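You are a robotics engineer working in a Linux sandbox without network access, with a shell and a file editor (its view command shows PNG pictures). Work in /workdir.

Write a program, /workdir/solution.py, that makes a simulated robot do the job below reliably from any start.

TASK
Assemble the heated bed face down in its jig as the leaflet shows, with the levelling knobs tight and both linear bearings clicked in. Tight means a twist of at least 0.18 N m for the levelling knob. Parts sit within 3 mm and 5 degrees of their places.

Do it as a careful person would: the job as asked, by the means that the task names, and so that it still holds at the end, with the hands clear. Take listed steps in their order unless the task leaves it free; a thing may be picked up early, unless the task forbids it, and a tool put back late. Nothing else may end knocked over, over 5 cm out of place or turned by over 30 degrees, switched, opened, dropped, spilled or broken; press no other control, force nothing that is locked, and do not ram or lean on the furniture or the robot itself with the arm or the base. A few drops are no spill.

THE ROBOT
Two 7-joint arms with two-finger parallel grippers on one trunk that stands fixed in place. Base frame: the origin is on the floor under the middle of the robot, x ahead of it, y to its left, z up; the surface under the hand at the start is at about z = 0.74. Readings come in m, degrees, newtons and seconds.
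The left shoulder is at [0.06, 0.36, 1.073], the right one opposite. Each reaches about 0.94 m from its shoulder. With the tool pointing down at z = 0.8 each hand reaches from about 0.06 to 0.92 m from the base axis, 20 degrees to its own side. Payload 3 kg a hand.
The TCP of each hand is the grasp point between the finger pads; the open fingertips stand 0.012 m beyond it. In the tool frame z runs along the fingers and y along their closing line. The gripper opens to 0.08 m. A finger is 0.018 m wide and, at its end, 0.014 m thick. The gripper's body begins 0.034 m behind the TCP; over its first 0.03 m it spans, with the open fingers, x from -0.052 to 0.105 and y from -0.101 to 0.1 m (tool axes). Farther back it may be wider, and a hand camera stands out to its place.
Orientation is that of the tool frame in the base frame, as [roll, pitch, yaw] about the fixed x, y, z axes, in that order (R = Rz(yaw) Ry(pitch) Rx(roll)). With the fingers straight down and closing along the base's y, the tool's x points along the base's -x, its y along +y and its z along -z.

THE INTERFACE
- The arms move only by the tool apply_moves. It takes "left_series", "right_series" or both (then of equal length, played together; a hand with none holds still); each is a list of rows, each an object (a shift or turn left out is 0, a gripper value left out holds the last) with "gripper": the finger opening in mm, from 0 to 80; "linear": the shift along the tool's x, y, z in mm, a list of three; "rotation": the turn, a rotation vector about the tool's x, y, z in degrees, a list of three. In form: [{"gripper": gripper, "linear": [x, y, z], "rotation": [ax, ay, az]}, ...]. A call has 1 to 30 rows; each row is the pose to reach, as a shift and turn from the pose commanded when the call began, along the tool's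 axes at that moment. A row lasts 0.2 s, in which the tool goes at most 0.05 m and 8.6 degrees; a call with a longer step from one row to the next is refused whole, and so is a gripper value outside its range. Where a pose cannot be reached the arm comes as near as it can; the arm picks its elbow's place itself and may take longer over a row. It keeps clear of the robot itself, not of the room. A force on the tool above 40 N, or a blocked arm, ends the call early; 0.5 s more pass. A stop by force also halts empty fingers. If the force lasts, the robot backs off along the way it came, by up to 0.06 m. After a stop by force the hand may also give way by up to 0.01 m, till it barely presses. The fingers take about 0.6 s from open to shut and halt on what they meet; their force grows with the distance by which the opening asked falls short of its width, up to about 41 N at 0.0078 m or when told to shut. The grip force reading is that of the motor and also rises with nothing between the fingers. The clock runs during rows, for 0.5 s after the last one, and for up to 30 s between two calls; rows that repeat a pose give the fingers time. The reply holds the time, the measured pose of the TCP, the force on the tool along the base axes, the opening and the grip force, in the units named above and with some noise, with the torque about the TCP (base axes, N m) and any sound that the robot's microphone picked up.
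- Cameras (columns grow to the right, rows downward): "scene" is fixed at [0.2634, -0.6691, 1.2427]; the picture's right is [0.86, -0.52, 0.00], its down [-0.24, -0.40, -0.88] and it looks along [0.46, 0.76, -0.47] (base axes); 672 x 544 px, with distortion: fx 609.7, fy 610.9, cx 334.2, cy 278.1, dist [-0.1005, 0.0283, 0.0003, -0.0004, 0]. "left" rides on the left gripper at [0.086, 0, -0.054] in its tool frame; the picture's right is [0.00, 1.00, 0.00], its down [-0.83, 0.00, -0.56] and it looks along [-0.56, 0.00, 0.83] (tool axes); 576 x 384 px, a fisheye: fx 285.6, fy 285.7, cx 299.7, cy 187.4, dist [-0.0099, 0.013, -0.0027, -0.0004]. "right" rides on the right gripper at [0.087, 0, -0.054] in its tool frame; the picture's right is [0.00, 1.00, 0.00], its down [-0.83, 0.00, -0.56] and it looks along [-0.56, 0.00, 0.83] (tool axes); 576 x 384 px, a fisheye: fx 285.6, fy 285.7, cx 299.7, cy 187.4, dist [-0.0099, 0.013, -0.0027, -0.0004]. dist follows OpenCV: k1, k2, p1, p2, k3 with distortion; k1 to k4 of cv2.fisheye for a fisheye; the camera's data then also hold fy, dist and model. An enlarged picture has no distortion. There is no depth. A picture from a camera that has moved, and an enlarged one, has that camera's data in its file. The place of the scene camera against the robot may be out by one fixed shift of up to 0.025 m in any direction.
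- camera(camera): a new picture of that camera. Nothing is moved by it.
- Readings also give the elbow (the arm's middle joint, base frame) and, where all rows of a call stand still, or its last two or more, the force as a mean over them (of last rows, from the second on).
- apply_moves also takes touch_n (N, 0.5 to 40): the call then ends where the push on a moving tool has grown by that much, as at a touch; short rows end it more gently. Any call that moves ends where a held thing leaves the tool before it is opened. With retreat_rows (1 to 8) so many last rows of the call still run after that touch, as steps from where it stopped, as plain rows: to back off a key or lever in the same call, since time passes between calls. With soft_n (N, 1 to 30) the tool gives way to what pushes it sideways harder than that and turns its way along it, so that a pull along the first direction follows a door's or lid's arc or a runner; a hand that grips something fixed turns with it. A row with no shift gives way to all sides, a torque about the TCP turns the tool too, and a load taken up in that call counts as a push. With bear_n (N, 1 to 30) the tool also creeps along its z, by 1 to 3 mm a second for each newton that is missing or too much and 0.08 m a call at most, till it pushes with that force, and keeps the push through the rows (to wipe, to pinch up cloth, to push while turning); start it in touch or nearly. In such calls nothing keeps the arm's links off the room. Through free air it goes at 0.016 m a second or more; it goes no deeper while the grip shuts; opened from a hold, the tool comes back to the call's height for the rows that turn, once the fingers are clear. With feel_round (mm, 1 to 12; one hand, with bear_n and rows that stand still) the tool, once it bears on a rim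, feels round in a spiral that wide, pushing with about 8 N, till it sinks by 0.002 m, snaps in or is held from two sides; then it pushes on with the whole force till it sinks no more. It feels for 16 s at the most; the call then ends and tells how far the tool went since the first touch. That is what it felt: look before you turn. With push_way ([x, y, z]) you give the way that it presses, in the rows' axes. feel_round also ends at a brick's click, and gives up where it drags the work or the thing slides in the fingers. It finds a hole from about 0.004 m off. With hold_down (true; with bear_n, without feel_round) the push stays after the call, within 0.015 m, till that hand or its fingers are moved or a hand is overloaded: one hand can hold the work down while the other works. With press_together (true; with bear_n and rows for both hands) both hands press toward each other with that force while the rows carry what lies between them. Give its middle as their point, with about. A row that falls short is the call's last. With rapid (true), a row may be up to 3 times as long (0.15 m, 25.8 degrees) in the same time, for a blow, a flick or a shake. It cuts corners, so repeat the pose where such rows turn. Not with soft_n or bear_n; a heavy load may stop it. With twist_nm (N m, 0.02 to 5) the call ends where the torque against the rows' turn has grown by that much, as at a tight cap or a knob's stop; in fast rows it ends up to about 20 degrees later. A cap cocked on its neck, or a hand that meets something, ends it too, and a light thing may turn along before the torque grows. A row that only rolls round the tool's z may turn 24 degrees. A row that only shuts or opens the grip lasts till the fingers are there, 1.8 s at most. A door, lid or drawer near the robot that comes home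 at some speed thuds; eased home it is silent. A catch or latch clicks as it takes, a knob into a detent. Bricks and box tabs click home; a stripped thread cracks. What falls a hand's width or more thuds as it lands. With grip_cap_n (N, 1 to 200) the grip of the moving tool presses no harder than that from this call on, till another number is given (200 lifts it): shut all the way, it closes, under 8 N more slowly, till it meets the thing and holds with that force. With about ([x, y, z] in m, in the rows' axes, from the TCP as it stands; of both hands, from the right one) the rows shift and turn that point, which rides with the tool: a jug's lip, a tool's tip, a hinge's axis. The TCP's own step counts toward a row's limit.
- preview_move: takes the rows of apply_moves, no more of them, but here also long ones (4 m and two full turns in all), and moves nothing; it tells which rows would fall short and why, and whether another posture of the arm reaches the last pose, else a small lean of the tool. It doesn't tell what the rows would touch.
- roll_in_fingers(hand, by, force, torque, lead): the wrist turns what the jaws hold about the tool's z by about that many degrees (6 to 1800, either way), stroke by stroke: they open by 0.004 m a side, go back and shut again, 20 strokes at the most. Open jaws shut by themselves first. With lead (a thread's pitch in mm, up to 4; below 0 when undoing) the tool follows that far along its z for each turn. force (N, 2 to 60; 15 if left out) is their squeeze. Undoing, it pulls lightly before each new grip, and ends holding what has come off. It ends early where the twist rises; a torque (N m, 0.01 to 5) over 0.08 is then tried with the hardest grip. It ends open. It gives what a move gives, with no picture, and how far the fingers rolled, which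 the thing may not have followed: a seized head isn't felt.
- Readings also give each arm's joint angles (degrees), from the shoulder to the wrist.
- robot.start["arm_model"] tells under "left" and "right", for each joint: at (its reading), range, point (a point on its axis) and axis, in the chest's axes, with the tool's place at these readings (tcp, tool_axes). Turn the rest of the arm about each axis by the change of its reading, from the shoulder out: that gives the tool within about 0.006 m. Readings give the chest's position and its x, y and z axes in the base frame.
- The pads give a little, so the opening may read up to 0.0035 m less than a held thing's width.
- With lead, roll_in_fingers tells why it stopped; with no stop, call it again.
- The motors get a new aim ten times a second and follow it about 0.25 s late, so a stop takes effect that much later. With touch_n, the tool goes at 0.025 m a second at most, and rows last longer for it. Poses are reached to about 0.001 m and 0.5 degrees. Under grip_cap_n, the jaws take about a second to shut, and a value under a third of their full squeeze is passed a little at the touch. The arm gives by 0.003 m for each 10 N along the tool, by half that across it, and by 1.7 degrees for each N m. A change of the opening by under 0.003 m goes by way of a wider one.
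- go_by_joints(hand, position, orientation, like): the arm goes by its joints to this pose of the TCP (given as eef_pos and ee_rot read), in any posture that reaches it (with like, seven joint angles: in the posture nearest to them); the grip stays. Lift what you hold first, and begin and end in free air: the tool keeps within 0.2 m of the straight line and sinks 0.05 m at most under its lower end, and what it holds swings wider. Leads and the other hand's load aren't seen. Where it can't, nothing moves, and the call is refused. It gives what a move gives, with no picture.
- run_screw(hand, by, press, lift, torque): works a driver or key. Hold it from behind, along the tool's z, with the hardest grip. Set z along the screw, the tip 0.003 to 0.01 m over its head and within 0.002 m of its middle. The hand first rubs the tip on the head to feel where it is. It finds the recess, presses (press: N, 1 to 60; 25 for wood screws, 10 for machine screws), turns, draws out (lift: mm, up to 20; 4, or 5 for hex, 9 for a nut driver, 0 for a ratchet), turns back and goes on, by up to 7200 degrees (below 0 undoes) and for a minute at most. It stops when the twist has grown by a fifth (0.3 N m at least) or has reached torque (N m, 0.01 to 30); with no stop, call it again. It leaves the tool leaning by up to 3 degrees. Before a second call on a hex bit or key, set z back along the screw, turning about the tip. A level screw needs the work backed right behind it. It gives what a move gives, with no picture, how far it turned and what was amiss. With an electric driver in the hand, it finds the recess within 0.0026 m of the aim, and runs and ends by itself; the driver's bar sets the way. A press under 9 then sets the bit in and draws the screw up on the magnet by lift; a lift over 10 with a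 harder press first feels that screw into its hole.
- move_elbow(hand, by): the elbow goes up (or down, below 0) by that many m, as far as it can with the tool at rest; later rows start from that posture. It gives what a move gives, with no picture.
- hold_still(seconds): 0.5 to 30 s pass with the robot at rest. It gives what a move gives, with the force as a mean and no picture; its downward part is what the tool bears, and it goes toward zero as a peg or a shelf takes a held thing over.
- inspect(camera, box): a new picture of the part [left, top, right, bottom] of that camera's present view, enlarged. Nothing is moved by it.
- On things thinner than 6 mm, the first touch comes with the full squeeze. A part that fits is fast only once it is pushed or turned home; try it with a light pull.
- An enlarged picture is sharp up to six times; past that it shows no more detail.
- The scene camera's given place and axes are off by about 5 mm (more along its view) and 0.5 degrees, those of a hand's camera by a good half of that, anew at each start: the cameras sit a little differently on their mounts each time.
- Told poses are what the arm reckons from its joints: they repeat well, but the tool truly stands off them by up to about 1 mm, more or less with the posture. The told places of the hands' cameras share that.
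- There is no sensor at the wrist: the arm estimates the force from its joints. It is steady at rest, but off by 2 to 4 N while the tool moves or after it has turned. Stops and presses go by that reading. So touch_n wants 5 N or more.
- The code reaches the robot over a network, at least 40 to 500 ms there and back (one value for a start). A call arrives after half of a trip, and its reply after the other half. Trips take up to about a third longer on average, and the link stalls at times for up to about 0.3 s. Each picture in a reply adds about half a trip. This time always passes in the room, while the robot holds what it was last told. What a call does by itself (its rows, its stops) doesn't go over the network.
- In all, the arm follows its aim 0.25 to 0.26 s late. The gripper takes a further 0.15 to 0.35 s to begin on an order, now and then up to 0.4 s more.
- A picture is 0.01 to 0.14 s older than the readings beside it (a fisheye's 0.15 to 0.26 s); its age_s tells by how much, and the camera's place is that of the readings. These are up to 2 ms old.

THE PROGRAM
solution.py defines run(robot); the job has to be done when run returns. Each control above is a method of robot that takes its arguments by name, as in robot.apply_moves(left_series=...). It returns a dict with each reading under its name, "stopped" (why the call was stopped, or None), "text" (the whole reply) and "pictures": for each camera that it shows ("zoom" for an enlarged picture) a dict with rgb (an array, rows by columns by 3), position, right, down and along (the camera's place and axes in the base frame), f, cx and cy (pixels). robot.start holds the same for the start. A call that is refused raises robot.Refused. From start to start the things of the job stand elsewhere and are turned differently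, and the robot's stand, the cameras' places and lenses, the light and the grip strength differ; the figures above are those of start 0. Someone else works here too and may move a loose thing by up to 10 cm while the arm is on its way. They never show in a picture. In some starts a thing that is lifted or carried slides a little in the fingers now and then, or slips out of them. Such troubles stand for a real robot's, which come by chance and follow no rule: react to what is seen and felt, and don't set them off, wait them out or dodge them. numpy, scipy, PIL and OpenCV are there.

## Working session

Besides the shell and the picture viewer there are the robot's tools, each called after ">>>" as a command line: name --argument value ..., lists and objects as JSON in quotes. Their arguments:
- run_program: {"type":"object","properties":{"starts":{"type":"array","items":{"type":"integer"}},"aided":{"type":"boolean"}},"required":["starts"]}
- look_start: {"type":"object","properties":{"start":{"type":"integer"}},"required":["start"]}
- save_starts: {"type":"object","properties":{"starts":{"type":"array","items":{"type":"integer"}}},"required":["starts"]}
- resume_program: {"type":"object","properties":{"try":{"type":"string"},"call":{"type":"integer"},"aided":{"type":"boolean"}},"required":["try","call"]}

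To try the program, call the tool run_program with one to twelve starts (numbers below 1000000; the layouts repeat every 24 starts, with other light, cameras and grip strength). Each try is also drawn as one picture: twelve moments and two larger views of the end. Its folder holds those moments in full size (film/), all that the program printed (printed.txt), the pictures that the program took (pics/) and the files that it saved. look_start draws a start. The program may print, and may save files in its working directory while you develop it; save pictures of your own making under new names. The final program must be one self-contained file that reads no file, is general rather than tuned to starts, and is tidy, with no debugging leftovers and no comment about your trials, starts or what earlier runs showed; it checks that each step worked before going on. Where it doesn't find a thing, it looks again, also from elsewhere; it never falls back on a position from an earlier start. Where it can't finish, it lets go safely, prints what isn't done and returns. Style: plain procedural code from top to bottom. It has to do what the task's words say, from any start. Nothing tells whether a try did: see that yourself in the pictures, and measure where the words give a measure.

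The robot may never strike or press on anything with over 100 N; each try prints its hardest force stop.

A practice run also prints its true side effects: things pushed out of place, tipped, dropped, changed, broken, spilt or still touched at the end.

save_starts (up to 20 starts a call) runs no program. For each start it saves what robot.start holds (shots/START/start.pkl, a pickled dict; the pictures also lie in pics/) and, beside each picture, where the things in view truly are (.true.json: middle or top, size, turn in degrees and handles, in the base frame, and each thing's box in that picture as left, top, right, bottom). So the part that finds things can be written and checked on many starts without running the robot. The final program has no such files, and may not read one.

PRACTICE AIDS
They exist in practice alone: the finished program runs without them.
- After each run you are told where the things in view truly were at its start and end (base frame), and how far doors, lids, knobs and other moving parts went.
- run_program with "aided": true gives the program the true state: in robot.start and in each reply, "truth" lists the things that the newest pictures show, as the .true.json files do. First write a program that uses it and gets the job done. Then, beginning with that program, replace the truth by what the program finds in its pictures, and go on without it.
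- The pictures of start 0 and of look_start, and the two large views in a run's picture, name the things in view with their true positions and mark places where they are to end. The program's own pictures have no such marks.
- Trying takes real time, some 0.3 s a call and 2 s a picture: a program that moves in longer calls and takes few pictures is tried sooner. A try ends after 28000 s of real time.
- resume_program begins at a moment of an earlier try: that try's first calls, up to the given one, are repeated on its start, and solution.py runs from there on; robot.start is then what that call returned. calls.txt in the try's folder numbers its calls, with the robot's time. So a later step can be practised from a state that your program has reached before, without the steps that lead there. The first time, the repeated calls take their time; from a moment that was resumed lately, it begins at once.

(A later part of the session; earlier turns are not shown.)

>>> run_program --starts '[132,133,134,135,136,137,138,139,140,141,142,143]' --aided false

```text
start 132: the program ran to its end; ended at 1425 s after 705 calls; force stops 0; side effects: none; picture: runs/031_start132/film.png
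truly, at the start (base frame, m): cable guide middle [0.767, -0.076, 0.747], turned 126.0 degrees; short silicone spacer middle [0.473, 0.007, 0.747], turned 79.0 degrees; silicone spacer middle [0.789, 0.043, 0.749], turned -109.0 degrees; silicone spacer middle [0.689, -0.063, 0.749], turned -128.0 degrees; silicone spacer middle [0.55, -0.225, 0.749], turned 50.0 degrees; bed carriage middle [0.443, 0.241, 0.749], turned -1.0 degrees; linear bearing middle [0.641, -0.066, 0.747], turned -121.0 degrees; linear bearing middle [0.519, -0.277, 0.747], turned 56.0 degrees; levelling knob middle [0.518, -0.056, 0.747], turned -51.0 degrees; levelling knob middle [0.644, -0.185, 0.747], turned 76.0 degrees; levelling knob middle [0.924, -0.245, 0.747], turned 73.0 degrees; levelling knob middle [0.902, 0.311, 0.747], turned -123.0 degrees; heated bed middle [0.655, 0.09, 0.758], turned -90.0 degrees; pinned planet carrier middle [0.58, -0.395, 0.755], turned -70.0 degrees; bare stepper motor middle [0.57, -0.505, 0.771], turned -86.0 degrees; ring gear housing middle [0.707, -0.468, 0.751], turned -78.0 degrees
truly, at the end (base frame, m): cable guide middle [0.73, 0.034, 0.75], turned -89.0 degrees; short silicone spacer middle [0.725, 0.02, 0.753], turned 95.0 degrees; silicone spacer middle [0.585, 0.021, 0.752], turned 162.0 degrees; silicone spacer middle [0.585, 0.16, 0.752], turned 96.0 degrees; bed carriage middle [0.655, 0.091, 0.77], turned 90.0 degrees; linear bearing middle [0.692, 0.091, 0.774], turned -90.0 degrees; linear bearing middle [0.618, 0.091, 0.775], turned 90.0 degrees; levelling knob middle [0.724, 0.021, 0.77], turned -166.0 degrees; levelling knob middle [0.725, 0.161, 0.77], turned 58.0 degrees; levelling knob middle [0.584, 0.021, 0.77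], turned 52.0 degrees; bare stepper motor middle [0.57, -0.505, 0.771], turned -86.0 degrees; pinned planet carrier middle [0.58, -0.395, 0.755], turned -70.0 degrees; ring gear housing middle [0.707, -0.468, 0.751], turned -78.0 degrees; bearing bridge middle [0.728, -0.806, 0.758], turned -98.0 degrees; leaflet middle [0.899, -0.64, 0.873], turned -90.0 degrees
The heated bed is assembled.

start 133: the program ran to its end; ended at 1252 s after 715 calls; force stops 3, the hardest at 43 N; side effects: hb bed was pushed out of place; picture: runs/031_start133/film.png
truly, at the start (base frame, m): cable guide middle [0.445, 0.073, 0.747], turned 152.0 degrees; short silicone spacer middle [0.387, -0.149, 0.747], turned 22.0 degrees; silicone spacer middle [0.524, -0.139, 0.749], turned -51.0 degrees; silicone spacer middle [0.777, -0.001, 0.749], turned 95.0 degrees; silicone spacer middle [0.731, -0.077, 0.749], turned 104.0 degrees; bed carriage middle [0.704, 0.477, 0.749], turned -71.0 degrees; linear bearing middle [0.687, -0.013, 0.747], turned 111.0 degrees; linear bearing middle [0.594, -0.164, 0.747], turned 60.0 degrees; levelling knob middle [0.584, -0.009, 0.747], turned -75.0 degrees; levelling knob middle [0.81, -0.193, 0.747], turned 93.0 degrees; levelling knob middle [0.711, -0.215, 0.747], turned 121.0 degrees; levelling knob middle [0.568, 0.331, 0.747], turned 91.0 degrees; heated bed middle [0.655, 0.14, 0.758], turned -90.0 degrees; pinned planet carrier middle [0.58, -0.345, 0.755], turned -70.0 degrees; bare stepper motor middle [0.57, -0.455, 0.771], turned -86.0 degrees; leaflet middle [0.913, 0.101, 0.873], turned -88.0 degrees
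truly, at the end (base frame, m): cable guide middle [0.544, -0.208, 0.75], turned -106.0 degrees; short silicone spacer middle [0.535, -0.22, 0.753], turned 78.0 degrees; silicone spacer middle [0.574, -0.086, 0.752], turned -7.0 degrees; silicone spacer middle [0.401, -0.18, 0.752], turned 169.0 degrees; silicone spacer middle [0.44, -0.046, 0.752], turned 131.0 degrees; bed carriage middle [0.488, -0.133, 0.77], turned -106.0 degrees; linear bearing middle [0.697, -0.009, 0.748], turned 111.0 degrees; linear bearing middle [0.594, -0.164, 0.747], turned 60.0 degrees; levelling knob middle [0.574, -0.085, 0.77], turned -175.0 degrees; levelling knob middle [0.4, -0.18, 0.77], turned 18.0 degrees; levelling knob middle [0.44, -0.046, 0.77], turned 71.0 degrees; levelling knob middle [0.535, -0.22, 0.77], turned -71.0 degrees; bare stepper motor middle [0.57, -0.455, 0.771], turned -86.0 degrees; pinned planet carrier middle [0.58, -0.345, 0.755], turned -70.0 degrees; ring gear housing middle [0.707, -0.418, 0.751], turned -78.0 degrees; bearing bridge middle [0.728, -0.756, 0.758], turned -98.0 degrees
Stopped: the bed is not seen lying in its jig. Not done: knob, bearing, bearing

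start 134: the program ran to its end; ended at 1375 s after 653 calls; force stops 0; side effects: none; picture: runs/031_start134/film.png
truly, at the start (base frame, m): cable guide middle [0.675, 0.001, 0.747], turned 121.0 degrees; short silicone spacer middle [0.467, -0.097, 0.747], turned -10.0 degrees; silicone spacer middle [0.596, -0.265, 0.749], turned -18.0 degrees; silicone spacer middle [0.773, -0.186, 0.749], turned 59.0 degrees; silicone spacer middle [0.505, -0.16, 0.749], turned -97.0 degrees; bed carriage middle [0.564, 0.458, 0.749], turned 59.0 degrees; linear bearing middle [0.622, -0.169, 0.747], turned 165.0 degrees; linear bearing middle [0.727, -0.268, 0.747], turned -43.0 degrees; levelling knob middle [0.585, -0.057, 0.747], turned 166.0 degrees; levelling knob middle [0.76, -0.04, 0.747], turned -169.0 degrees; levelling knob middle [0.454, 0.076, 0.747], turned -151.0 degrees; levelling knob middle [0.492, 0.223, 0.747], turned -12.0 degrees; pinned planet carrier middle [0.58, -0.345, 0.755], turned -70.0 degrees; bare stepper motor middle [0.57, -0.455, 0.771], turned -86.0 degrees; ring gear housing middle [0.707, -0.418, 0.751], turned -78.0 degrees; heated bed middle [0.655, 0.14, 0.758], turned -90.0 degrees
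truly, at the end (base frame, m): cable guide middle [0.73, 0.084, 0.75], turned -90.0 degrees; short silicone spacer middle [0.724, 0.071, 0.753], turned 65.0 degrees; silicone spacer middle [0.585, 0.071, 0.752], turned 135.0 degrees; silicone spacer middle [0.725, 0.21, 0.752], turned -20.0 degrees; bed carriage middle [0.655, 0.14, 0.77], turned 90.0 degrees; linear bearing middle [0.692, 0.14, 0.774], turned 90.0 degrees; linear bearing middle [0.618, 0.14, 0.775], turned -90.0 degrees; levelling knob middle [0.585, 0.211, 0.77], turned 97.0 degrees; levelling knob middle [0.584, 0.071, 0.77], turned 172.0 degrees; levelling knob middle [0.725, 0.21, 0.77], turned -151.0 degrees; levelling knob middle [0.724, 0.07, 0.77], turned -136.0 degrees; bare stepper motor middle [0.57, -0.455, 0.771], turned -86.0 degrees; pinned planet carrier middle [0.58, -0.345, 0.755], turned -70.0 degrees; ring gear housing middle [0.707, -0.418, 0.751], turned -78.0 degrees; bearing bridge middle [0.728, -0.756, 0.758], turned -98.0 degrees; leaflet middle [0.899, -0.59, 0.873], turned -90.0 degrees
The heated bed is assembled.

start 135: the program ran to its end; ended at 1425 s after 666 calls; force stops 0; side effects: none; picture: runs/031_start135/film.png
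truly, at the start (base frame, m): cable guide middle [0.78, -0.118, 0.747], turned 10.0 degrees; short silicone spacer middle [0.603, -0.053, 0.747], turned 111.0 degrees; silicone spacer middle [0.781, 0.236, 0.749], turned 115.0 degrees; silicone spacer middle [0.675, 0.002, 0.749], turned -47.0 degrees; silicone spacer middle [0.368, 0.0, 0.749], turned -62.0 degrees; bed carriage middle [0.574, 0.482, 0.749], turned -159.0 degrees; linear bearing middle [0.663, 0.049, 0.747], turned 143.0 degrees; linear bearing middle [0.734, -0.173, 0.747], turned 11.0 degrees; levelling knob middle [0.49, 0.16, 0.747], turned 20.0 degrees; levelling knob middle [0.477, 0.0, 0.747], turned 29.0 degrees; levelling knob middle [0.579, -0.172, 0.747], turned -177.0 degrees; levelling knob middle [0.757, 0.365, 0.747], turned -115.0 degrees; pinned planet carrier middle [0.58, -0.295, 0.755], turned -70.0 degrees; bare stepper motor middle [0.57, -0.405, 0.771], turned -86.0 degrees; ring gear housing middle [0.707, -0.368, 0.751], turned -78.0 degrees; heated bed middle [0.655, 0.19, 0.758], turned -90.0 degrees
truly, at the end (base frame, m): cable guide middle [0.73, 0.134, 0.75], turned -91.0 degrees; short silicone spacer middle [0.725, 0.12, 0.753], turned 161.0 degrees; silicone spacer middle [0.584, 0.121, 0.752], turned 34.0 degrees; silicone spacer middle [0.585, 0.26, 0.752], turned -21.0 degrees; silicone spacer middle [0.725, 0.26, 0.752], turned 3.0 degrees; bed carriage middle [0.655, 0.191, 0.77], turned 90.0 degrees; linear bearing middle [0.692, 0.19, 0.774], turned 90.0 degrees; linear bearing middle [0.618, 0.191, 0.775], turned -90.0 degrees; levelling knob middle [0.725, 0.12, 0.77], turned -73.0 degrees; levelling knob middle [0.725, 0.26, 0.77], turned 7.0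 degrees; levelling knob middle [0.585, 0.26, 0.77], turned 134.0 degrees; levelling knob middle [0.585, 0.12, 0.77], turned 179.0 degrees; bare stepper motor middle [0.57, -0.405, 0.771], turned -86.0 degrees; pinned planet carrier middle [0.58, -0.295, 0.755], turned -70.0 degrees; bearing bridge middle [0.728, -0.706, 0.758], turned -98.0 degrees; ring gear housing middle [0.707, -0.368, 0.751], turned -78.0 degrees
The heated bed is assembled.

start 136: the program ran to its end; ended at 1116 s after 647 calls; force stops 0; side effects: none; picture: runs/031_start136/film.png
truly, at the start (base frame, m): cable guide middle [0.662, -0.177, 0.747], turned 168.0 degrees; short silicone spacer middle [0.565, -0.056, 0.747], turned -146.0 degrees; silicone spacer middle [0.576, 0.201, 0.749], turned 15.0 degrees; silicone spacer middle [0.58, -0.14, 0.749], turned 46.0 degrees; silicone spacer middle [0.516, 0.058, 0.749], turned -178.0 degrees; bed carriage middle [0.587, 0.443, 0.749], turned 17.0 degrees; linear bearing middle [0.767, -0.014, 0.747], turned 166.0 degrees; linear bearing middle [0.836, -0.003, 0.747], turned 75.0 degrees; levelling knob middle [0.801, -0.166, 0.747], turned 17.0 degrees; levelling knob middle [0.515, -0.175, 0.747], turned 142.0 degrees; levelling knob middle [0.644, -0.061, 0.747], turned -30.0 degrees; levelling knob middle [0.514, 0.134, 0.747], turned 102.0 degrees; pinned planet carrier middle [0.63, -0.295, 0.755], turned -70.0 degrees; bare stepper motor middle [0.62, -0.405, 0.771], turned -86.0 degrees; ring gear housing middle [0.757, -0.368, 0.751], turned -78.0 degrees; heated bed middle [0.705, 0.19, 0.758], turned -90.0 degrees
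truly, at the end (base frame, m): cable guide middle [0.78, 0.134, 0.75], turned -90.0 degrees; short silicone spacer middle [0.774, 0.12, 0.753], turned -126.0 degrees; silicone spacer middle [0.775, 0.26, 0.752], turned 34.0 degrees; silicone spacer middle [0.634, 0.121, 0.752], turned 65.0 degrees; silicone spacer middle [0.635, 0.261, 0.752], turned -147.0 degrees; bed carriage middle [0.705, 0.19, 0.77], turned -90.0 degrees; linear bearing middle [0.742, 0.189, 0.774], turned 90.0 degrees; linear bearing middle [0.668, 0.19, 0.775], turned 90.0 degrees; levelling knob middle [0.635, 0.121, 0.77], turned -49.0 degrees; levelling knob middle [0.775, 0.26, 0.77], turned 94.0 degrees; levelling knob middle [0.635, 0.261, 0.77], turned -101.0 degrees; levelling knob middle [0.775, 0.12, 0.77], turned 4.0 degrees; bare stepper motor middle [0.62, -0.405, 0.771], turned -86.0 degrees; pinned planet carrier middle [0.63, -0.295, 0.755], turned -70.0 degrees; ring gear housing middle [0.757, -0.368, 0.751], turned -78.0 degrees; bearing bridge middle [0.778, -0.706, 0.758], turned -98.0 degrees
The heated bed is assembled.

start 137: the program ran to its end; ended at 1280 s after 666 calls; force stops 0; side effects: none; picture: runs/031_start137/film.png
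truly, at the start (base frame, m): cable guide middle [0.719, 0.045, 0.747], turned -27.0 degrees; short silicone spacer middle [0.695, -0.005, 0.747], turned -72.0 degrees; silicone spacer middle [0.596, -0.189, 0.749], turned 11.0 degrees; silicone spacer middle [0.472, 0.192, 0.749], turned 70.0 degrees; silicone spacer middle [0.75, -0.014, 0.749], turned -69.0 degrees; bed carriage middle [0.658, 0.426, 0.749], turned -108.0 degrees; linear bearing middle [0.433, 0.084, 0.747], turned 48.0 degrees; linear bearing middle [0.426, 0.005, 0.747], turned 130.0 degrees; levelling knob middle [0.55, 0.019, 0.747], turned -18.0 degrees; levelling knob middle [0.5, 0.106, 0.747], turned -120.0 degrees; levelling knob middle [0.423, -0.157, 0.747], turned -178.0 degrees; levelling knob middle [0.875, 0.432, 0.747], turned 77.0 degrees; pinned planet carrier middle [0.58, -0.295, 0.755], turned -70.0 degrees; heated bed middle [0.655, 0.19, 0.758], turned -90.0 degrees; bare stepper motor middle [0.57, -0.405, 0.771], turned -86.0 degrees; ring gear housing middle [0.707, -0.368, 0.751], turned -78.0 degrees
truly, at the end (base frame, m): cable guide middle [0.73, 0.134, 0.75], turned -90.0 degrees; short silicone spacer middle [0.724, 0.12, 0.753], turned -28.0 degrees; silicone spacer middle [0.585, 0.26, 0.752], turned 64.0 degrees; silicone spacer middle [0.726, 0.259, 0.752], turned 124.0 degrees; silicone spacer middle [0.585, 0.121, 0.752], turned -139.0 degrees; bed carriage middle [0.655, 0.19, 0.77], turned -91.0 degrees; linear bearing middle [0.692, 0.19, 0.774], turned 90.0 degrees; linear bearing middle [0.618, 0.19, 0.775], turned 89.0 degrees; levelling knob middle [0.725, 0.26, 0.77], turned -44.0 degrees; levelling knob middle [0.725, 0.12, 0.77], turned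 148.0 degrees; levelling knob middle [0.585, 0.26, 0.77], turned 145.0 degrees; levelling knob middle [0.585, 0.12, 0.77], turned -47.0 degrees; bare stepper motor middle [0.57, -0.405, 0.771], turned -86.0 degrees; pinned planet carrier middle [0.58, -0.295, 0.755], turned -70.0 degrees; bearing bridge middle [0.728, -0.706, 0.758], turned -98.0 degrees; ring gear housing middle [0.707, -0.368, 0.751], turned -78.0 degrees
The heated bed is assembled.

start 138: the program ran to its end; ended at 1668 s after 850 calls; force stops 0; side effects: none; picture: runs/031_start138/film.png
truly, at the start (base frame, m): cable guide middle [0.46, -0.067, 0.747], turned 82.0 degrees; short silicone spacer middle [0.666, -0.18, 0.747], turned 112.0 degrees; silicone spacer middle [0.441, -0.191, 0.749], turned 116.0 degrees; silicone spacer middle [0.646, -0.042, 0.749], turned -96.0 degrees; silicone spacer middle [0.654, -0.24, 0.749], turned -104.0 degrees; bed carriage middle [0.451, 0.368, 0.749], turned 135.0 degrees; linear bearing middle [0.899, -0.115, 0.747], turned 10.0 degrees; linear bearing middle [0.593, -0.085, 0.747], turned -9.0 degrees; levelling knob middle [0.49, 0.047, 0.747], turned 32.0 degrees; levelling knob middle [0.564, -0.155, 0.747], turned 3.0 degrees; levelling knob middle [0.818, -0.171, 0.747], turned 144.0 degrees; levelling knob middle [0.631, 0.282, 0.747], turned 135.0 degrees; heated bed middle [0.655, 0.14, 0.758], turned -90.0 degrees; pinned planet carrier middle [0.58, -0.345, 0.755], turned -70.0 degrees; bare stepper motor middle [0.57, -0.455, 0.771], turned -86.0 degrees; leaflet middle [0.884, 0.144, 0.873], turned -94.0 degrees
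truly, at the end (base frame, m): cable guide middle [0.73, 0.084, 0.75], turned -89.0 degrees; short silicone spacer middle [0.724, 0.07, 0.753], turned -145.0 degrees; silicone spacer middle [0.725, 0.21, 0.752], turned -164.0 degrees; silicone spacer middle [0.585, 0.21, 0.752], turned -72.0 degrees; silicone spacer middle [0.584, 0.071, 0.752], turned -66.0 degrees; bed carriage middle [0.655, 0.14, 0.77], turned 90.0 degrees; linear bearing middle [0.618, 0.14, 0.775], turned 90.0 degrees; linear bearing middle [0.692, 0.14, 0.774], turned -90.0 degrees; levelling knob middle [0.724, 0.07, 0.77], turned 11.0 degrees; levelling knob middle [0.585, 0.211, 0.77], turned -63.0 degrees; levelling knob middle [0.584, 0.071, 0.77], turned 112.0 degrees; levelling knob middle [0.725, 0.21, 0.77], turned 117.0 degrees; bare stepper motor middle [0.57, -0.455, 0.771], turned -86.0 degrees; pinned planet carrier middle [0.58, -0.345, 0.755], turned -70.0 degrees; ring gear housing middle [0.707, -0.418, 0.751], turned -78.0 degrees; bearing bridge middle [0.728, -0.756, 0.758], turned -98.0 degrees
The heated bed is assembled.

start 139: the program ran to its end; ended at 1430 s after 725 calls; force stops 0; side effects: none; picture: runs/031_start139/film.png
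truly, at the start (base frame, m): cable guide middle [0.657, 0.015, 0.747], turned 28.0 degrees; short silicone spacer middle [0.688, -0.043, 0.747], turned -79.0 degrees; silicone spacer middle [0.654, -0.122, 0.749], turned -60.0 degrees; silicone spacer middle [0.506, -0.065, 0.749], turned 102.0 degrees; silicone spacer middle [0.447, -0.012, 0.749], turned 111.0 degrees; bed carriage middle [0.449, 0.444, 0.749], turned 113.0 degrees; linear bearing middle [0.563, -0.133, 0.747], turned -100.0 degrees; linear bearing middle [0.594, 0.039, 0.747], turned 106.0 degrees; levelling knob middle [0.465, 0.085, 0.747], turned -35.0 degrees; levelling knob middle [0.485, 0.151, 0.747], turned -171.0 degrees; levelling knob middle [0.5, 0.004, 0.747], turned -124.0 degrees; levelling knob middle [0.713, 0.486, 0.747], turned 121.0 degrees; heated bed middle [0.655, 0.19, 0.758], turned -90.0 degrees; pinned planet carrier middle [0.58, -0.295, 0.755], turned -70.0 degrees; bare stepper motor middle [0.57, -0.405, 0.771], turned -86.0 degrees; ring gear housing middle [0.707, -0.369, 0.751], turned -78.0 degrees
truly, at the end (base frame, m): cable guide middle [0.73, 0.133, 0.75], turned -90.0 degrees; short silicone spacer middle [0.725, 0.119, 0.753], turned -70.0 degrees; silicone spacer middle [0.585, 0.121, 0.752], turned -50.0 degrees; silicone spacer middle [0.586, 0.26, 0.752], turned 135.0 degrees; bed carriage middle [0.655, 0.19, 0.77], turned 90.0 degrees; linear bearing middle [0.618, 0.191, 0.775], turned -90.0 degrees; linear bearing middle [0.692, 0.19, 0.774], turned 90.0 degrees; levelling knob middle [0.726, 0.259, 0.77], turned -57.0 degrees; levelling knob middle [0.725, 0.119, 0.77], turned 103.0 degrees; levelling knob middle [0.586, 0.26, 0.77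], turned -167.0 degrees; levelling knob middle [0.585, 0.12, 0.77], turned 30.0 degrees; bare stepper motor middle [0.57, -0.405, 0.771], turned -86.0 degrees; pinned planet carrier middle [0.58, -0.295, 0.755], turned -70.0 degrees; bearing bridge middle [0.727, -0.707, 0.758], turned -98.0 degrees; ring gear housing middle [0.707, -0.369, 0.751], turned -78.0 degrees; leaflet middle [0.899, -0.54, 0.873], turned -90.0 degrees
The heated bed is assembled.

start 140: the program ran to its end; ended at 1223 s after 663 calls; force stops 1, the hardest at 40 N; side effects: none; picture: runs/031_start140/film.png
truly, at the start (base frame, m): cable guide middle [0.636, -0.015, 0.747], turned -80.0 degrees; short silicone spacer middle [0.777, 0.143, 0.747], turned 174.0 degrees; silicone spacer middle [0.585, -0.107, 0.749], turned -111.0 degrees; silicone spacer middle [0.43, 0.038, 0.749], turned -60.0 degrees; silicone spacer middle [0.746, -0.079, 0.749], turned -35.0 degrees; bed carriage middle [0.533, 0.379, 0.749], turned -36.0 degrees; linear bearing middle [0.515, -0.066, 0.747], turned -88.0 degrees; linear bearing middle [0.59, -0.19, 0.747], turned -92.0 degrees; levelling knob middle [0.916, -0.177, 0.747], turned 127.0 degrees; levelling knob middle [0.574, -0.023, 0.747], turned 67.0 degrees; levelling knob middle [0.437, -0.163, 0.747], turned 159.0 degrees; levelling knob middle [0.704, 0.295, 0.747], turned 0.0 degrees; pinned planet carrier middle [0.58, -0.345, 0.755], turned -70.0 degrees; bare stepper motor middle [0.57, -0.455, 0.771], turned -86.0 degrees; ring gear housing middle [0.707, -0.418, 0.751], turned -78.0 degrees; heated bed middle [0.655, 0.14, 0.758], turned -90.0 degrees
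truly, at the end (base frame, m): cable guide middle [0.73, 0.085, 0.75], turned -90.0 degrees; short silicone spacer middle [0.724, 0.071, 0.753], turned 104.0 degrees; silicone spacer middle [0.585, 0.21, 0.752], turned -79.0 degrees; silicone spacer middle [0.585, 0.071, 0.752], turned 49.0 degrees; bed carriage middle [0.655, 0.141, 0.77], turned -90.0 degrees; linear bearing middle [0.692, 0.14, 0.774], turned -90.0 degrees; linear bearing middle [0.618, 0.141, 0.775], turned -90.0 degrees; levelling knob middle [0.584, 0.071, 0.77], turned 49.0 degrees; levelling knob middle [0.724, 0.07, 0.77], turned -22.0 degrees; levelling knob middle [0.725, 0.21, 0.77], turned 146.0 degrees; levelling knob middle [0.585, 0.211, 0.77], turned -88.0 degrees; bare stepper motor middle [0.57, -0.455, 0.771], turned -86.0 degrees; pinned planet carrier middle [0.58, -0.345, 0.755], turned -70.0 degrees; ring gear housing middle [0.707, -0.418, 0.751], turned -78.0 degrees; bearing bridge middle [0.728, -0.756, 0.758], turned -98.0 degrees; leaflet middle [0.899, -0.59, 0.873], turned -90.0 degrees
The heated bed is assembled.

start 141: the program ran to its end; ended at 1213 s after 629 calls; force stops 0; side effects: none; picture: runs/031_start141/film.png
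truly, at the start (base frame, m): cable guide middle [0.841, -0.318, 0.747], turned -85.0 degrees; short silicone spacer middle [0.562, 0.018, 0.747], turned 148.0 degrees; silicone spacer middle [0.725, -0.274, 0.749], turned -58.0 degrees; silicone spacer middle [0.679, -0.093, 0.749], turned 38.0 degrees; silicone spacer middle [0.437, 0.041, 0.749], turned -51.0 degrees; bed carriage middle [0.639, 0.432, 0.749], turned -8.0 degrees; linear bearing middle [0.483, -0.084, 0.747], turned 80.0 degrees; linear bearing middle [0.696, -0.039, 0.747], turned -25.0 degrees; levelling knob middle [0.798, -0.083, 0.747], turned -1.0 degrees; levelling knob middle [0.825, 0.223, 0.747], turned -128.0 degrees; levelling knob middle [0.609, -0.124, 0.747], turned -158.0 degrees; levelling knob middle [0.824, 0.38, 0.747], turned -143.0 degrees; pinned planet carrier middle [0.63, -0.395, 0.755], turned -70.0 degrees; bare stepper motor middle [0.62, -0.505, 0.771], turned -86.0 degrees; ring gear housing middle [0.757, -0.468, 0.751], turned -78.0 degrees; heated bed middle [0.705, 0.09, 0.758], turned -90.0 degrees
truly, at the end (base frame, m): cable guide middle [0.781, 0.034, 0.75], turned -90.0 degrees; short silicone spacer middle [0.775, 0.02, 0.753], turned 153.0 degrees; silicone spacer middle [0.636, 0.021, 0.752], turned 1.0 degrees; silicone spacer middle [0.636, 0.16, 0.752], turned 48.0 degrees; silicone spacer middle [0.776, 0.16, 0.752], turned -26.0 degrees; bed carriage middle [0.705, 0.09, 0.77], turned -90.0 degrees; linear bearing middle [0.742, 0.09, 0.774], turned 90.0 degrees; linear bearing middle [0.668, 0.091, 0.775], turned -90.0 degrees; levelling knob middle [0.635, 0.02, 0.77], turned -51.0 degrees; levelling knob middle [0.635, 0.16, 0.77],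 turned 82.0 degrees; levelling knob middle [0.775, 0.02, 0.77], turned 93.0 degrees; levelling knob middle [0.775, 0.16, 0.77], turned 137.0 degrees; bare stepper motor middle [0.62, -0.505, 0.771], turned -86.0 degrees; pinned planet carrier middle [0.63, -0.395, 0.755], turned -70.0 degrees; ring gear housing middle [0.757, -0.468, 0.751], turned -78.0 degrees; bearing bridge middle [0.778, -0.806, 0.758], turned -98.0 degrees
The heated bed is assembled.

start 142: the program ran to its end; ended at 1336 s after 623 calls; force stops 0; side effects: none; picture: runs/031_start142/film.png
truly, at the start (base frame, m): cable guide middle [0.491, 0.077, 0.747], turned 108.0 degrees; short silicone spacer middle [0.733, -0.209, 0.747], turned 39.0 degrees; silicone spacer middle [0.738, -0.094, 0.749], turned 124.0 degrees; silicone spacer middle [0.559, -0.023, 0.749], turned -114.0 degrees; silicone spacer middle [0.445, -0.125, 0.749], turned -171.0 degrees; bed carriage middle [0.59, 0.401, 0.749], turned 179.0 degrees; linear bearing middle [0.403, -0.067, 0.747], turned -84.0 degrees; linear bearing middle [0.602, -0.111, 0.747], turned 95.0 degrees; levelling knob middle [0.669, -0.048, 0.747], turned -27.0 degrees; levelling knob middle [0.401, 0.041, 0.747], turned -26.0 degrees; levelling knob middle [0.741, -0.285, 0.747], turned -14.0 degrees; levelling knob middle [0.478, 0.198, 0.747], turned 132.0 degrees; heated bed middle [0.655, 0.14, 0.758], turned -90.0 degrees; pinned planet carrier middle [0.58, -0.345, 0.755], turned -70.0 degrees; leaflet middle [0.916, 0.139, 0.873], turned -91.0 degrees; bare stepper motor middle [0.57, -0.455, 0.771], turned -86.0 degrees
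truly, at the end (base frame, m): cable guide middle [0.73, 0.085, 0.75], turned -88.0 degrees; short silicone spacer middle [0.724, 0.07, 0.753], turned 79.0 degrees; silicone spacer middle [0.584, 0.071, 0.752], turned 159.0 degrees; silicone spacer middle [0.584, 0.211, 0.752], turned -83.0 degrees; bed carriage middle [0.655, 0.14, 0.77], turned 90.0 degrees; linear bearing middle [0.618, 0.14, 0.775], turned -90.0 degrees; linear bearing middle [0.692, 0.14, 0.774], turned 90.0 degrees; levelling knob middle [0.585, 0.21, 0.77], turned -99.0 degrees; levelling knob middle [0.725, 0.21, 0.77], turned -73.0 degrees; levelling knob middle [0.584, 0.07, 0.77], turned -48.0 degrees; levelling knob middle [0.724, 0.07, 0.77], turned 31.0 degrees; bare stepper motor middle [0.57, -0.455, 0.771], turned -86.0 degrees; pinned planet carrier middle [0.58, -0.345, 0.755], turned -70.0 degrees; ring gear housing middle [0.707, -0.418, 0.751], turned -78.0 degrees; bearing bridge middle [0.728, -0.756, 0.758], turned -98.0 degrees; leaflet middle [0.899, -0.59, 0.873], turned -90.0 degrees
The heated bed is assembled.

start 143: the program ran to its end; ended at 1172 s after 629 calls; force stops 0; side effects: none; picture: runs/031_start143/film.png
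truly, at the start (base frame, m): cable guide middle [0.737, -0.082, 0.747], turned 127.0 degrees; short silicone spacer middle [0.433, 0.038, 0.747], turned 11.0 degrees; silicone spacer middle [0.79, 0.124, 0.749], turned -179.0 degrees; silicone spacer middle [0.386, -0.142, 0.749], turned 153.0 degrees; silicone spacer middle [0.48, -0.066, 0.749], turned -100.0 degrees; bed carriage middle [0.509, 0.404, 0.749], turned 106.0 degrees; linear bearing middle [0.48, 0.106, 0.747], turned 133.0 degrees; linear bearing middle [0.681, -0.01, 0.747], turned 95.0 degrees; levelling knob middle [0.82, -0.139, 0.747], turned -14.0 degrees; levelling knob middle [0.597, -0.047, 0.747], turned -3.0 degrees; levelling knob middle [0.629, -0.179, 0.747], turned 44.0 degrees; levelling knob middle [0.773, 0.332, 0.747], turned 8.0 degrees; heated bed middle [0.655, 0.14, 0.758], turned -90.0 degrees; pinned planet carrier middle [0.58, -0.345, 0.755], turned -70.0 degrees; bare stepper motor middle [0.57, -0.455, 0.771], turned -86.0 degrees; leaflet middle [0.925, 0.137, 0.873], turned -92.0 degrees
truly, at the end (base frame, m): cable guide middle [0.73, 0.084, 0.75], turned -90.0 degrees; short silicone spacer middle [0.724, 0.07, 0.753], turned 25.0 degrees; silicone spacer middle [0.584, 0.071, 0.752], turned 100.0 degrees; silicone spacer middle [0.725, 0.21, 0.752], turned -167.0 degrees; bed carriage middle [0.655, 0.141, 0.77], turned 90.0 degrees; linear bearing middle [0.692, 0.14, 0.774], turned 90.0 degrees; linear bearing middle [0.618, 0.141, 0.775], turned 90.0 degrees; levelling knob middle [0.584, 0.07, 0.77], turned -108.0 degrees; levelling knob middle [0.724, 0.07, 0.77], turned -84.0 degrees; levelling knob middle [0.585, 0.21, 0.77], turned 0.0 degrees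; levelling knob middle [0.725, 0.21, 0.77], turned -106.0 degrees; bare stepper motor middle [0.57, -0.455, 0.771], turned -86.0 degrees; pinned planet carrier middle [0.58, -0.345, 0.755], turned -70.0 degrees; ring gear housing middle [0.707, -0.418, 0.751], turned -78.0 degrees; bearing bridge middle [0.728, -0.756, 0.758], turned -98.0 degrees; leaflet middle [0.899, -0.59, 0.873], turned -90.0 degrees
The heated bed is assembled.
```

View /workdir/runs/031_start133/film.png

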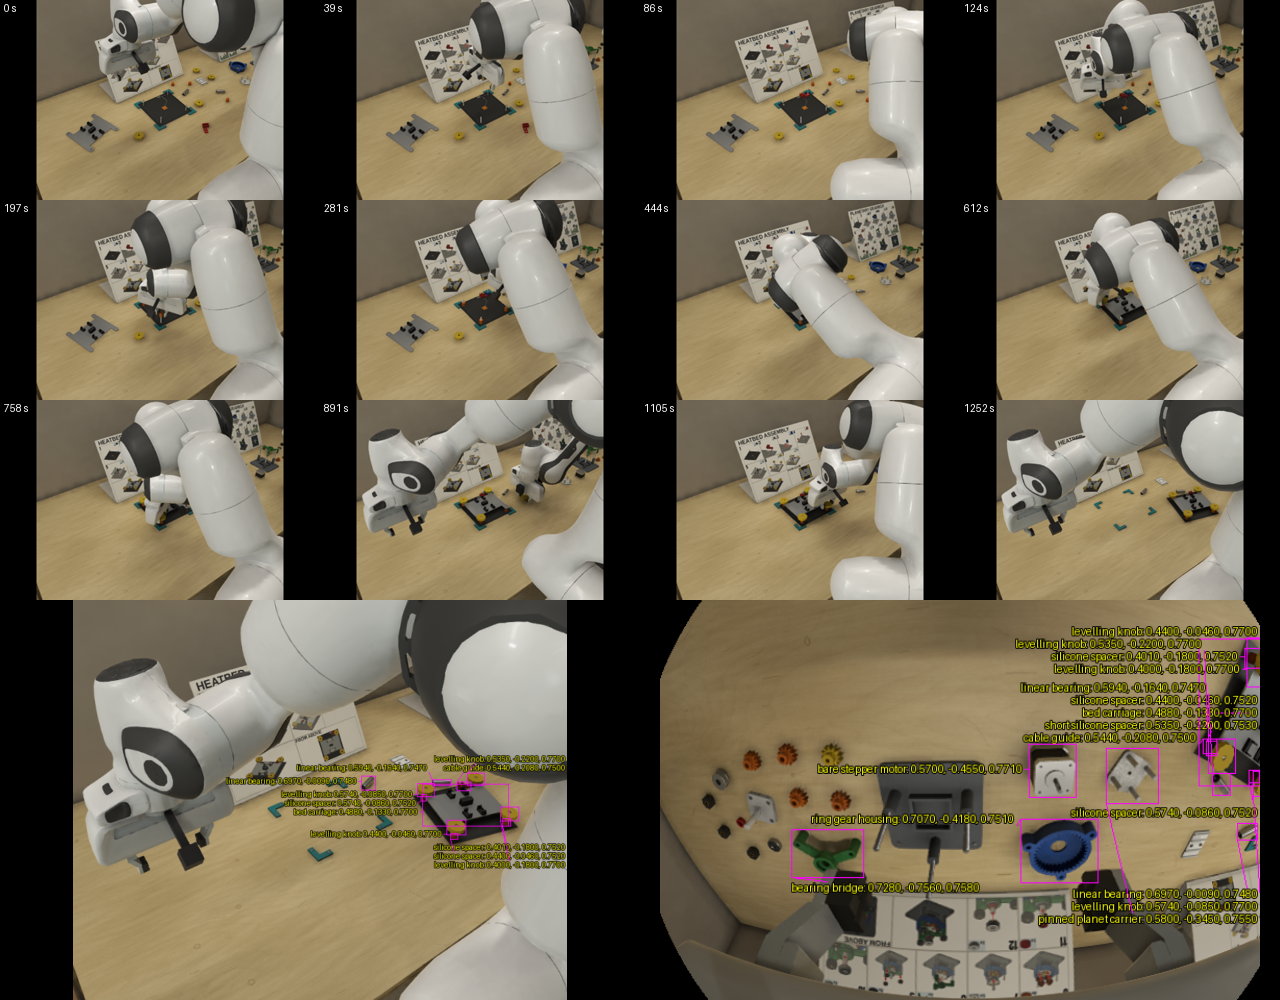

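```bash
cd /workdir; ls runs/031_start133 runs/031_start133/pics | head -30; ls runs/031_start133/pics | wc -l; sed -n 1,3p runs/031_start133/calls.txt | cut -c1-300; grep -n -i "stop\|left the" runs/031_start133/calls.txt | cut -c1-200 | tail -50
```

```text
runs/031_start133:
calls.txt
film
film.png
pics
printed.txt
solution.py

runs/031_start133/pics:
000_left.json
000_left.png
000_right.json
000_right.png
000_scene.json
000_scene.png
003_zoom.json
003_zoom.png
004_zoom.json
004_zoom.png
005_right.json
005_right.png
008_right.json
008_right.png
010_right.json
010_right.png
013_right.json
013_right.png
016_zoom.json
016_zoom.png
017_zoom.json
382
1 2.4 s apply_moves
2 4.1 s apply_moves
3 4.2 s inspect
```

```bash
cd /workdir && sed -n '500,715p' runs/031_start133/calls.txt | awk '{printf "%s:%s:%s ", $1,$2,substr($4,1,3)} END{print ""}'; ls runs/031_start133/pics | grep png | tail -42 | tr '\n' ' '; cat mont.py; cat dev/hook.py; cat runs/031_start133/pics/$(ls runs/031_start133/pics | grep json | tail -1)
```

```text
500:870.8:app 501:870.9:cam 502:871.0:ins 503:874.4:app 504:874.4:ins 505:875.7:app 506:876.9:app 507:879.2:app 508:880.9:app 509:882.5:app 510:882.5:ins 511:885.3:app 512:885.4:cam 513:886.9:app 514:889.5:app 515:890.9:app 516:892.6:app 517:893.8:app 518:896.6:app 519:896.6:cam 520:900.4:app 521:904.5:app 522:904.6:cam 523:904.8:ins 524:909.9:app 525:914.1:app 526:914.2:ins 527:915.5:app 528:916.6:app 529:919.0:app 530:921.0:app 531:922.6:app 532:924.3:app 533:924.4:ins 534:925.9:app 535:927.5:app 536:928.5:app 537:931.5:app 538:933.1:app 539:936.1:app 540:937.4:app 541:940.4:app 542:941.8:app 543:943.0:app 544:943.0:ins 545:944.5:app 546:945.7:app 547:948.7:app 548:950.1:app 549:953.0:app 550:954.5:app 551:957.5:app 552:958.7:app 553:959.8:app 554:962.8:app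 555:964.2:app 556:967.1:app 557:968.5:app 558:970.3:app 559:973.6:app 560:976.5:app 561:977.7:app 562:982.5:app 563:985.4:app 564:987.0:app 565:991.6:app 566:994.5:app 567:996.1:app 568:1000.6:app 569:1003.6:app 570:1005.2:app 571:1009.9:app 572:1012.9:app 573:1014.5:app 574:1019.4:app 575:1022.3:app 576:1023.5:app 577:1027.5:app 578:1030.4:app 579:1032.0:app 580:1036.6:app 581:1039.5:app 582:1040.5:app 583:1045.2:app 584:1048.2:app 585:1049.3:app 586:1054.0:app 587:1057.0:app 588:1058.2:app 589:1062.7:app 590:1064.8:app 591:1066.2:app 592:1067.6:app 593:1069.4:app 594:1070.6:app 595:1074.1:app 596:1077.9:go_ 597:1081.5:app 598:1081.5:ins 599:1083.2:app 600:1083.3:ins 601:1083.4:ins 602:1083.5:ins 603:1083.7:ins 604:1084.9:app 605:1086.9:app 606:1089.2:app 607:1090.9:app 608:1092.3:app 609:1095.8:app 610:1098.8:app 611:1099.9:app 612:1104.6:app 613:1107.6:app 614:1108.8:app 615:1112.8:app 616:1115.8:app 617:1117.8:app 618:1122.5:app 619:1125.5:app 620:1127.5:app 621:1128.8:app 622:1130.6:app 623:1131.8:app 624:1134.8:app 625:1134.8:ins 626:1138.6:app 627:1142.0:app 628:1142.0:cam 629:1144.7:app 630:1144.7:cam 631:1147.2:app 632:1147.3:cam 633:1149.9:app 634:1150.0:cam 635:1151.8:app 636:1153.2:app 637:1153.3:cam 638:1156.1:app 639:1156.2:cam 640:1158.6:app 641:1158.7:cam 642:1161.3:app 643:1161.4:cam 644:1165.1:app 645:1165.1:ins 646:1165.2:ins 647:1165.3:ins 648:1165.5:ins 649:1168.3:app 650:1168.4:cam 651:1168.6:ins 652:1172.5:app 653:1172.5:ins 654:1173.6:app 655:1174.8:app 656:1177.1:app 657:1178.8:app 658:1180.2:app 659:1181.4:app 660:1181.4:ins 661:1182.7:app 662:1182.8:ins 663:1184.7:app 664:1184.8:cam 665:1187.6:app 666:1187.6:cam 667:1189.7:app 668:1189.7:cam 669:1194.4:app 670:1196.1:app 671:1198.6:app 672:1200.0:app 673:1202.6:app 674:1202.6:ins 675:1206.4:app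 676:1209.3:app 677:1209.4:cam 678:1212.1:app 679:1212.1:cam 680:1214.6:app 681:1214.7:cam 682:1217.3:app 683:1217.4:cam 684:1219.3:app 685:1221.2:app 686:1221.3:cam 687:1224.0:app 688:1224.0:cam 689:1226.5:app 690:1226.6:cam 691:1229.2:app 692:1229.3:cam 693:1233.0:app 694:1233.0:ins 695:1233.1:ins 696:1233.2:ins 697:1233.3:ins 698:1237.0:app 699:1237.1:ins 700:1237.2:ins 701:1237.3:ins 702:1237.4:ins 703:1239.8:app 704:1239.9:ins 705:1240.0:ins 706:1240.4:ins 707:1240.5:ins 708:1241.6:app 709:1243.3:app 710:1244.1:app 711:1245.1:app 712:1246.8:app 713:1247.6:app 714:1250.8:app 715:1252.2:app 
684_zoom.png 687_right.png 689_right.png 691_right.png 693_right.png 696_left.png 698_left.png 700_left.png 702_left.png 705_zoom.png 706_zoom.png 707_zoom.png 708_zoom.png 710_left.png 711_zoom.png 713_zoom.png 720_zoom.png 722_zoom.png 724_left.png 726_left.png 728_left.png 734_zoom.png 737_right.png 739_right.png 741_right.png 743_right.png 746_left.png 748_left.png 751_left.png 753_left.png 755_zoom.png 756_zoom.png 757_zoom.png 758_zoom.png 760_zoom.png 761_zoom.png 762_zoom.png 763_zoom.png 765_zoom.png 766_zoom.png 767_zoom.png 768_zoom.png import sys
from PIL import Image, ImageDraw
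def mont(files,out,cols=2,w=None,label=True):
    ims=[Image.open(f).convert('RGB') for f in files]
    if w: ims=[i.resize((w,int(i.height*w/i.width)),Image.LANCZOS) for i in ims]
    W=max(i.width for i in ims);H=max(i.height for i in ims)
    rows=(len(ims)+cols-1)//cols
    M=Image.new('RGB',(W*cols,H*rows))
    for k,i in enumerate(ims):
        M.paste(i,((k%cols)*W,(k//cols)*H))
        if label: ImageDraw.Draw(M).text(((k%cols)*W+2,(k//cols)*H+2),files[k][-34:],fill=(255,255,0))
    M.save(out)
if __name__=='__main__':
    mont(sys.argv[4:],sys.argv[1],int(sys.argv[2]),int(sys.argv[3]) or None)


# ======== development hook ========
import pickle as _pickle, traceback as _tb, os as _os, sys as _sys
np.set_printoptions(precision=1, suppress=True, linewidth=220)
_D = SimpleNamespace(n=0, k=0, pic=0, out=None, log=[], truth=None)
_MAXBAD = 6
def six(T): return np.r_[T[:3, 3], turn_of(T)].round(2)
def say(*a):
    print(*a, file=_D.out, flush=True)
def _who(n=3):
    return '<'.join([f.name for f in _tb.extract_stack()[::-1] if f.name[0] not in '<_' and f.name not in ('play', 'run', 'send', 'fit', 'run_path')][:n])
class _Proxy:
    def __init__(s, r): s.r = r; s.start = r.start; s.Refused = r.Refused
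    def __getattr__(s, name):
        def _f(**kw):
            _D.n += 1
            r = getattr(s.r, name)(**kw)
            _D.pic += bool(r.get('pictures'))
            _D.log.append((name, kw, {k: v for k, v in r.items() if k not in ('pictures',)}, _D.pic, list(r.get('pictures', {}))))
            h = kw.get('hand') or ('left' if 'left_series' in kw else 'right' if 'right_series' in kw else None)
            if h and 'clock' in r:
                ex = ' | '.join(l.split('; the commanded')[0].replace('the force on the tool changed by as much as was asked', 'touch') for l in r['text'].split('\n') if not l.startswith(('stops so far', 'left_', 'right_', 'chest', 'clock', 'left joints', 'right joints')))
                q = r[h+'_joint angles']
                say(f"#{_D.n} {r['clock']:.0f} {h[0]} {_who()} {np.array(r[h+'_eef_pos'])*1000} F={np.round(r[h+'_force']).astype(int)} Tz={r[h+'_ft_torque'][2]} g={r[h+'_finger_gap']*1000:.1f}/{r[h+'_finger_force']:.0f} q={q[2]:.0f},{q[6]:.0f} {'!! '+ex if ex else ''}")
            return r
        return _f
_fit = fit
def fit(sights, solid, guess, axes, doubt, reach):
    T, q = _fit(sights, solid, guess, axes, doubt, reach)
    _D.k += 1
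    if not ('measure_fitted' in _who(3) and doubt[0] > 1.5 and q < .6): say(f"  fit{_D.k} pic{_D.pic} {_who(2)} at={T[:3,3]} d={six(inv(axes) @ T @ inv(guess) @ axes)} q={q:.2f}")
    ims = []
    if 'measure_fitted' in _who(3) and doubt[0] > 1.5 and q < .6: return T, q
    for v, _ in sights:
        im = (255 * (np.asarray(v.lens['rgb']) / 255) ** .75).astype(np.uint8)
        for p in outline(v, solid, T)[1]:
            cv2.circle(im, tuple(np.int32(p * 16).tolist()), 14, (0, 255, 0), -1, cv2.LINE_AA, 4)
        ims.append(cv2.resize(im, (576, 576)) if len(sights) > 1 else im)
    cv2.imwrite(f'fit{_D.k:03d}_{_who(1)}.jpg', (np.vstack([np.hstack(ims[:2]), np.hstack(ims[2:])]) if len(ims) == 4 else np.hstack(ims))[..., ::-1], [1, 80])
    return T, q
def _short(a):
    if isinstance(a, np.ndarray): return f'{a[:3,3]}y{heading(a[:3,0]):.0f}t{tilt(a):.0f}' if a.shape == (4, 4) else str(a) if a.size < 7 else '..'
    if isinstance(a, SimpleNamespace): return getattr(a, 'name', None) or ('..' if hasattr(a, 'light') or hasattr(a, 'faces') else ' '.join(f'{k}={_short(v)}' for k, v in vars(a).items() if k not in ('hand', 'lying', 'width')))
    if isinstance(a, (tuple, list)): return '(' + ', '.join(_short(x) for x in a[:6]) + ')'
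    return f'{a:.2f}' if isinstance(a, (float, np.floating)) else str(a)
def _wrap(name):
    g = globals()[name]
    def _f(*a, **k):
        if name == 'fit_part':
            say(f'== call {_D.n} {_short(a)}'); _D.bad = 0; _D.s0 = job.surveys
            _pickle.dump({k: v for k, v in vars(job).items() if k != 'robot'}, open(f'state{_D.n}.pkl', 'wb'))
        if name == 'best_spot' and job.surveys - _D.s0 > _MAXBAD: raise Unfinished('dev stop surveys')
        r = g(*a, **k)
        say(f'  > {name}{_short(a)} -> {_short(r)}')
        if name == 'measure_fitted' and (r is None or not within(a[1], inv(a[2]) @ r, 2.8, 4.5)):
            _D.bad = getattr(_D, 'bad', 0) + 1
            if _D.bad >= _MAXBAD: raise Unfinished('dev stop')
        return r
    globals()[name] = _f
for _n in 'fit_part plan_seat best_spot click_in match match_askew face_up plan_grip plan_hook plan_pinch drag confirm_bearing plan_set_down pick set_down insert sink tighten spot_stray bring mend measure_fitted'.split():
    if _n in globals(): _wrap(_n)
_run = run
def run(robot):
    _D.out = open('trace.txt', 'w')
    proxy = _Proxy(robot)
    if robot.start.get('clock', 1) > 0:
        path = open('/workdir/tmp/resume.txt').read().strip()
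        state = _pickle.load(open('/workdir/runs/' + path, 'rb'))
        proxy.start = {**state['readings'], 'pictures': state['lens']}
        done, inner = list(state['fitted']), globals()['fit_part']
        def _load():
            vars(job).update(state); job.fitted = []
            job.readings.update(robot.start)
        def _skip(part, place):
            if len(job.fitted) < len(done): job.fitted.append((part, done[len(job.fitted)][1]))
            else: inner(part, place)
        globals().update(find_bed=_load, fit_part=_skip, align_camera=lambda h: None)
        _D.n = int(path.split('state')[1].split('.')[0])
    try:
        _run(proxy)
    finally:
        _pickle.dump(dict(start={k: v for k, v in robot.start.items()}, log=_D.log, truth=_D.truth, **{k: getattr(job, k) for k in ('wood', 'mount') if hasattr(job, k)}), open('calls.pkl', 'wb'))
{"position": [0.5942, 0.1998, 0.9831], "right": [0.7038, 0.7104, 0.0045], "down": [0.586, -0.5841, 0.5616], "along": [0.4016, -0.3926, -0.8274], "f": 1688.1, "cx": 686.2, "cy": 373.7, "age_s": 0.199}
```

```bash
cd /workdir/runs/031_start133/pics && ls | grep png | awk -F_ '$1>=560' | tr '\n' ' '; cd /workdir; P=runs/031_start133/pics; L=$(ls $P | grep png | awk -F_ '$1>=570 && $1<=690' | sed "s#^#$P/#"); echo; echo $L; python3 mont.py tmp/m1.png 4 380 $L; python3 mont.py tmp/m2.png 4 380 $P/{710_left,711_zoom,713_zoom,720_zoom,722_zoom,724_left,728_left,734_zoom}.png
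```

```text
564_zoom.png 566_right.png 574_right.png 577_left.png 578_zoom.png 581_zoom.png 588_zoom.png 600_zoom.png 656_zoom.png 658_zoom.png 659_zoom.png 660_zoom.png 661_zoom.png 684_zoom.png 687_right.png 689_right.png 691_right.png 693_right.png 696_left.png 698_left.png 700_left.png 702_left.png 705_zoom.png 706_zoom.png 707_zoom.png 708_zoom.png 710_left.png 711_zoom.png 713_zoom.png 720_zoom.png 722_zoom.png 724_left.png 726_left.png 728_left.png 734_zoom.png 737_right.png 739_right.png 741_right.png 743_right.png 746_left.png 748_left.png 751_left.png 753_left.png 755_zoom.png 756_zoom.png 757_zoom.png 758_zoom.png 760_zoom.png 761_zoom.png 762_zoom.png 763_zoom.png 765_zoom.png 766_zoom.png 767_zoom.png 768_zoom.png 
runs/031_start133/pics/574_right.png runs/031_start133/pics/577_left.png runs/031_start133/pics/578_zoom.png runs/031_start133/pics/581_zoom.png runs/031_start133/pics/588_zoom.png runs/031_start133/pics/600_zoom.png runs/031_start133/pics/656_zoom.png runs/031_start133/pics/658_zoom.png runs/031_start133/pics/659_zoom.png runs/031_start133/pics/660_zoom.png runs/031_start133/pics/661_zoom.png runs/031_start133/pics/684_zoom.png runs/031_start133/pics/687_right.png runs/031_start133/pics/689_right.png
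```

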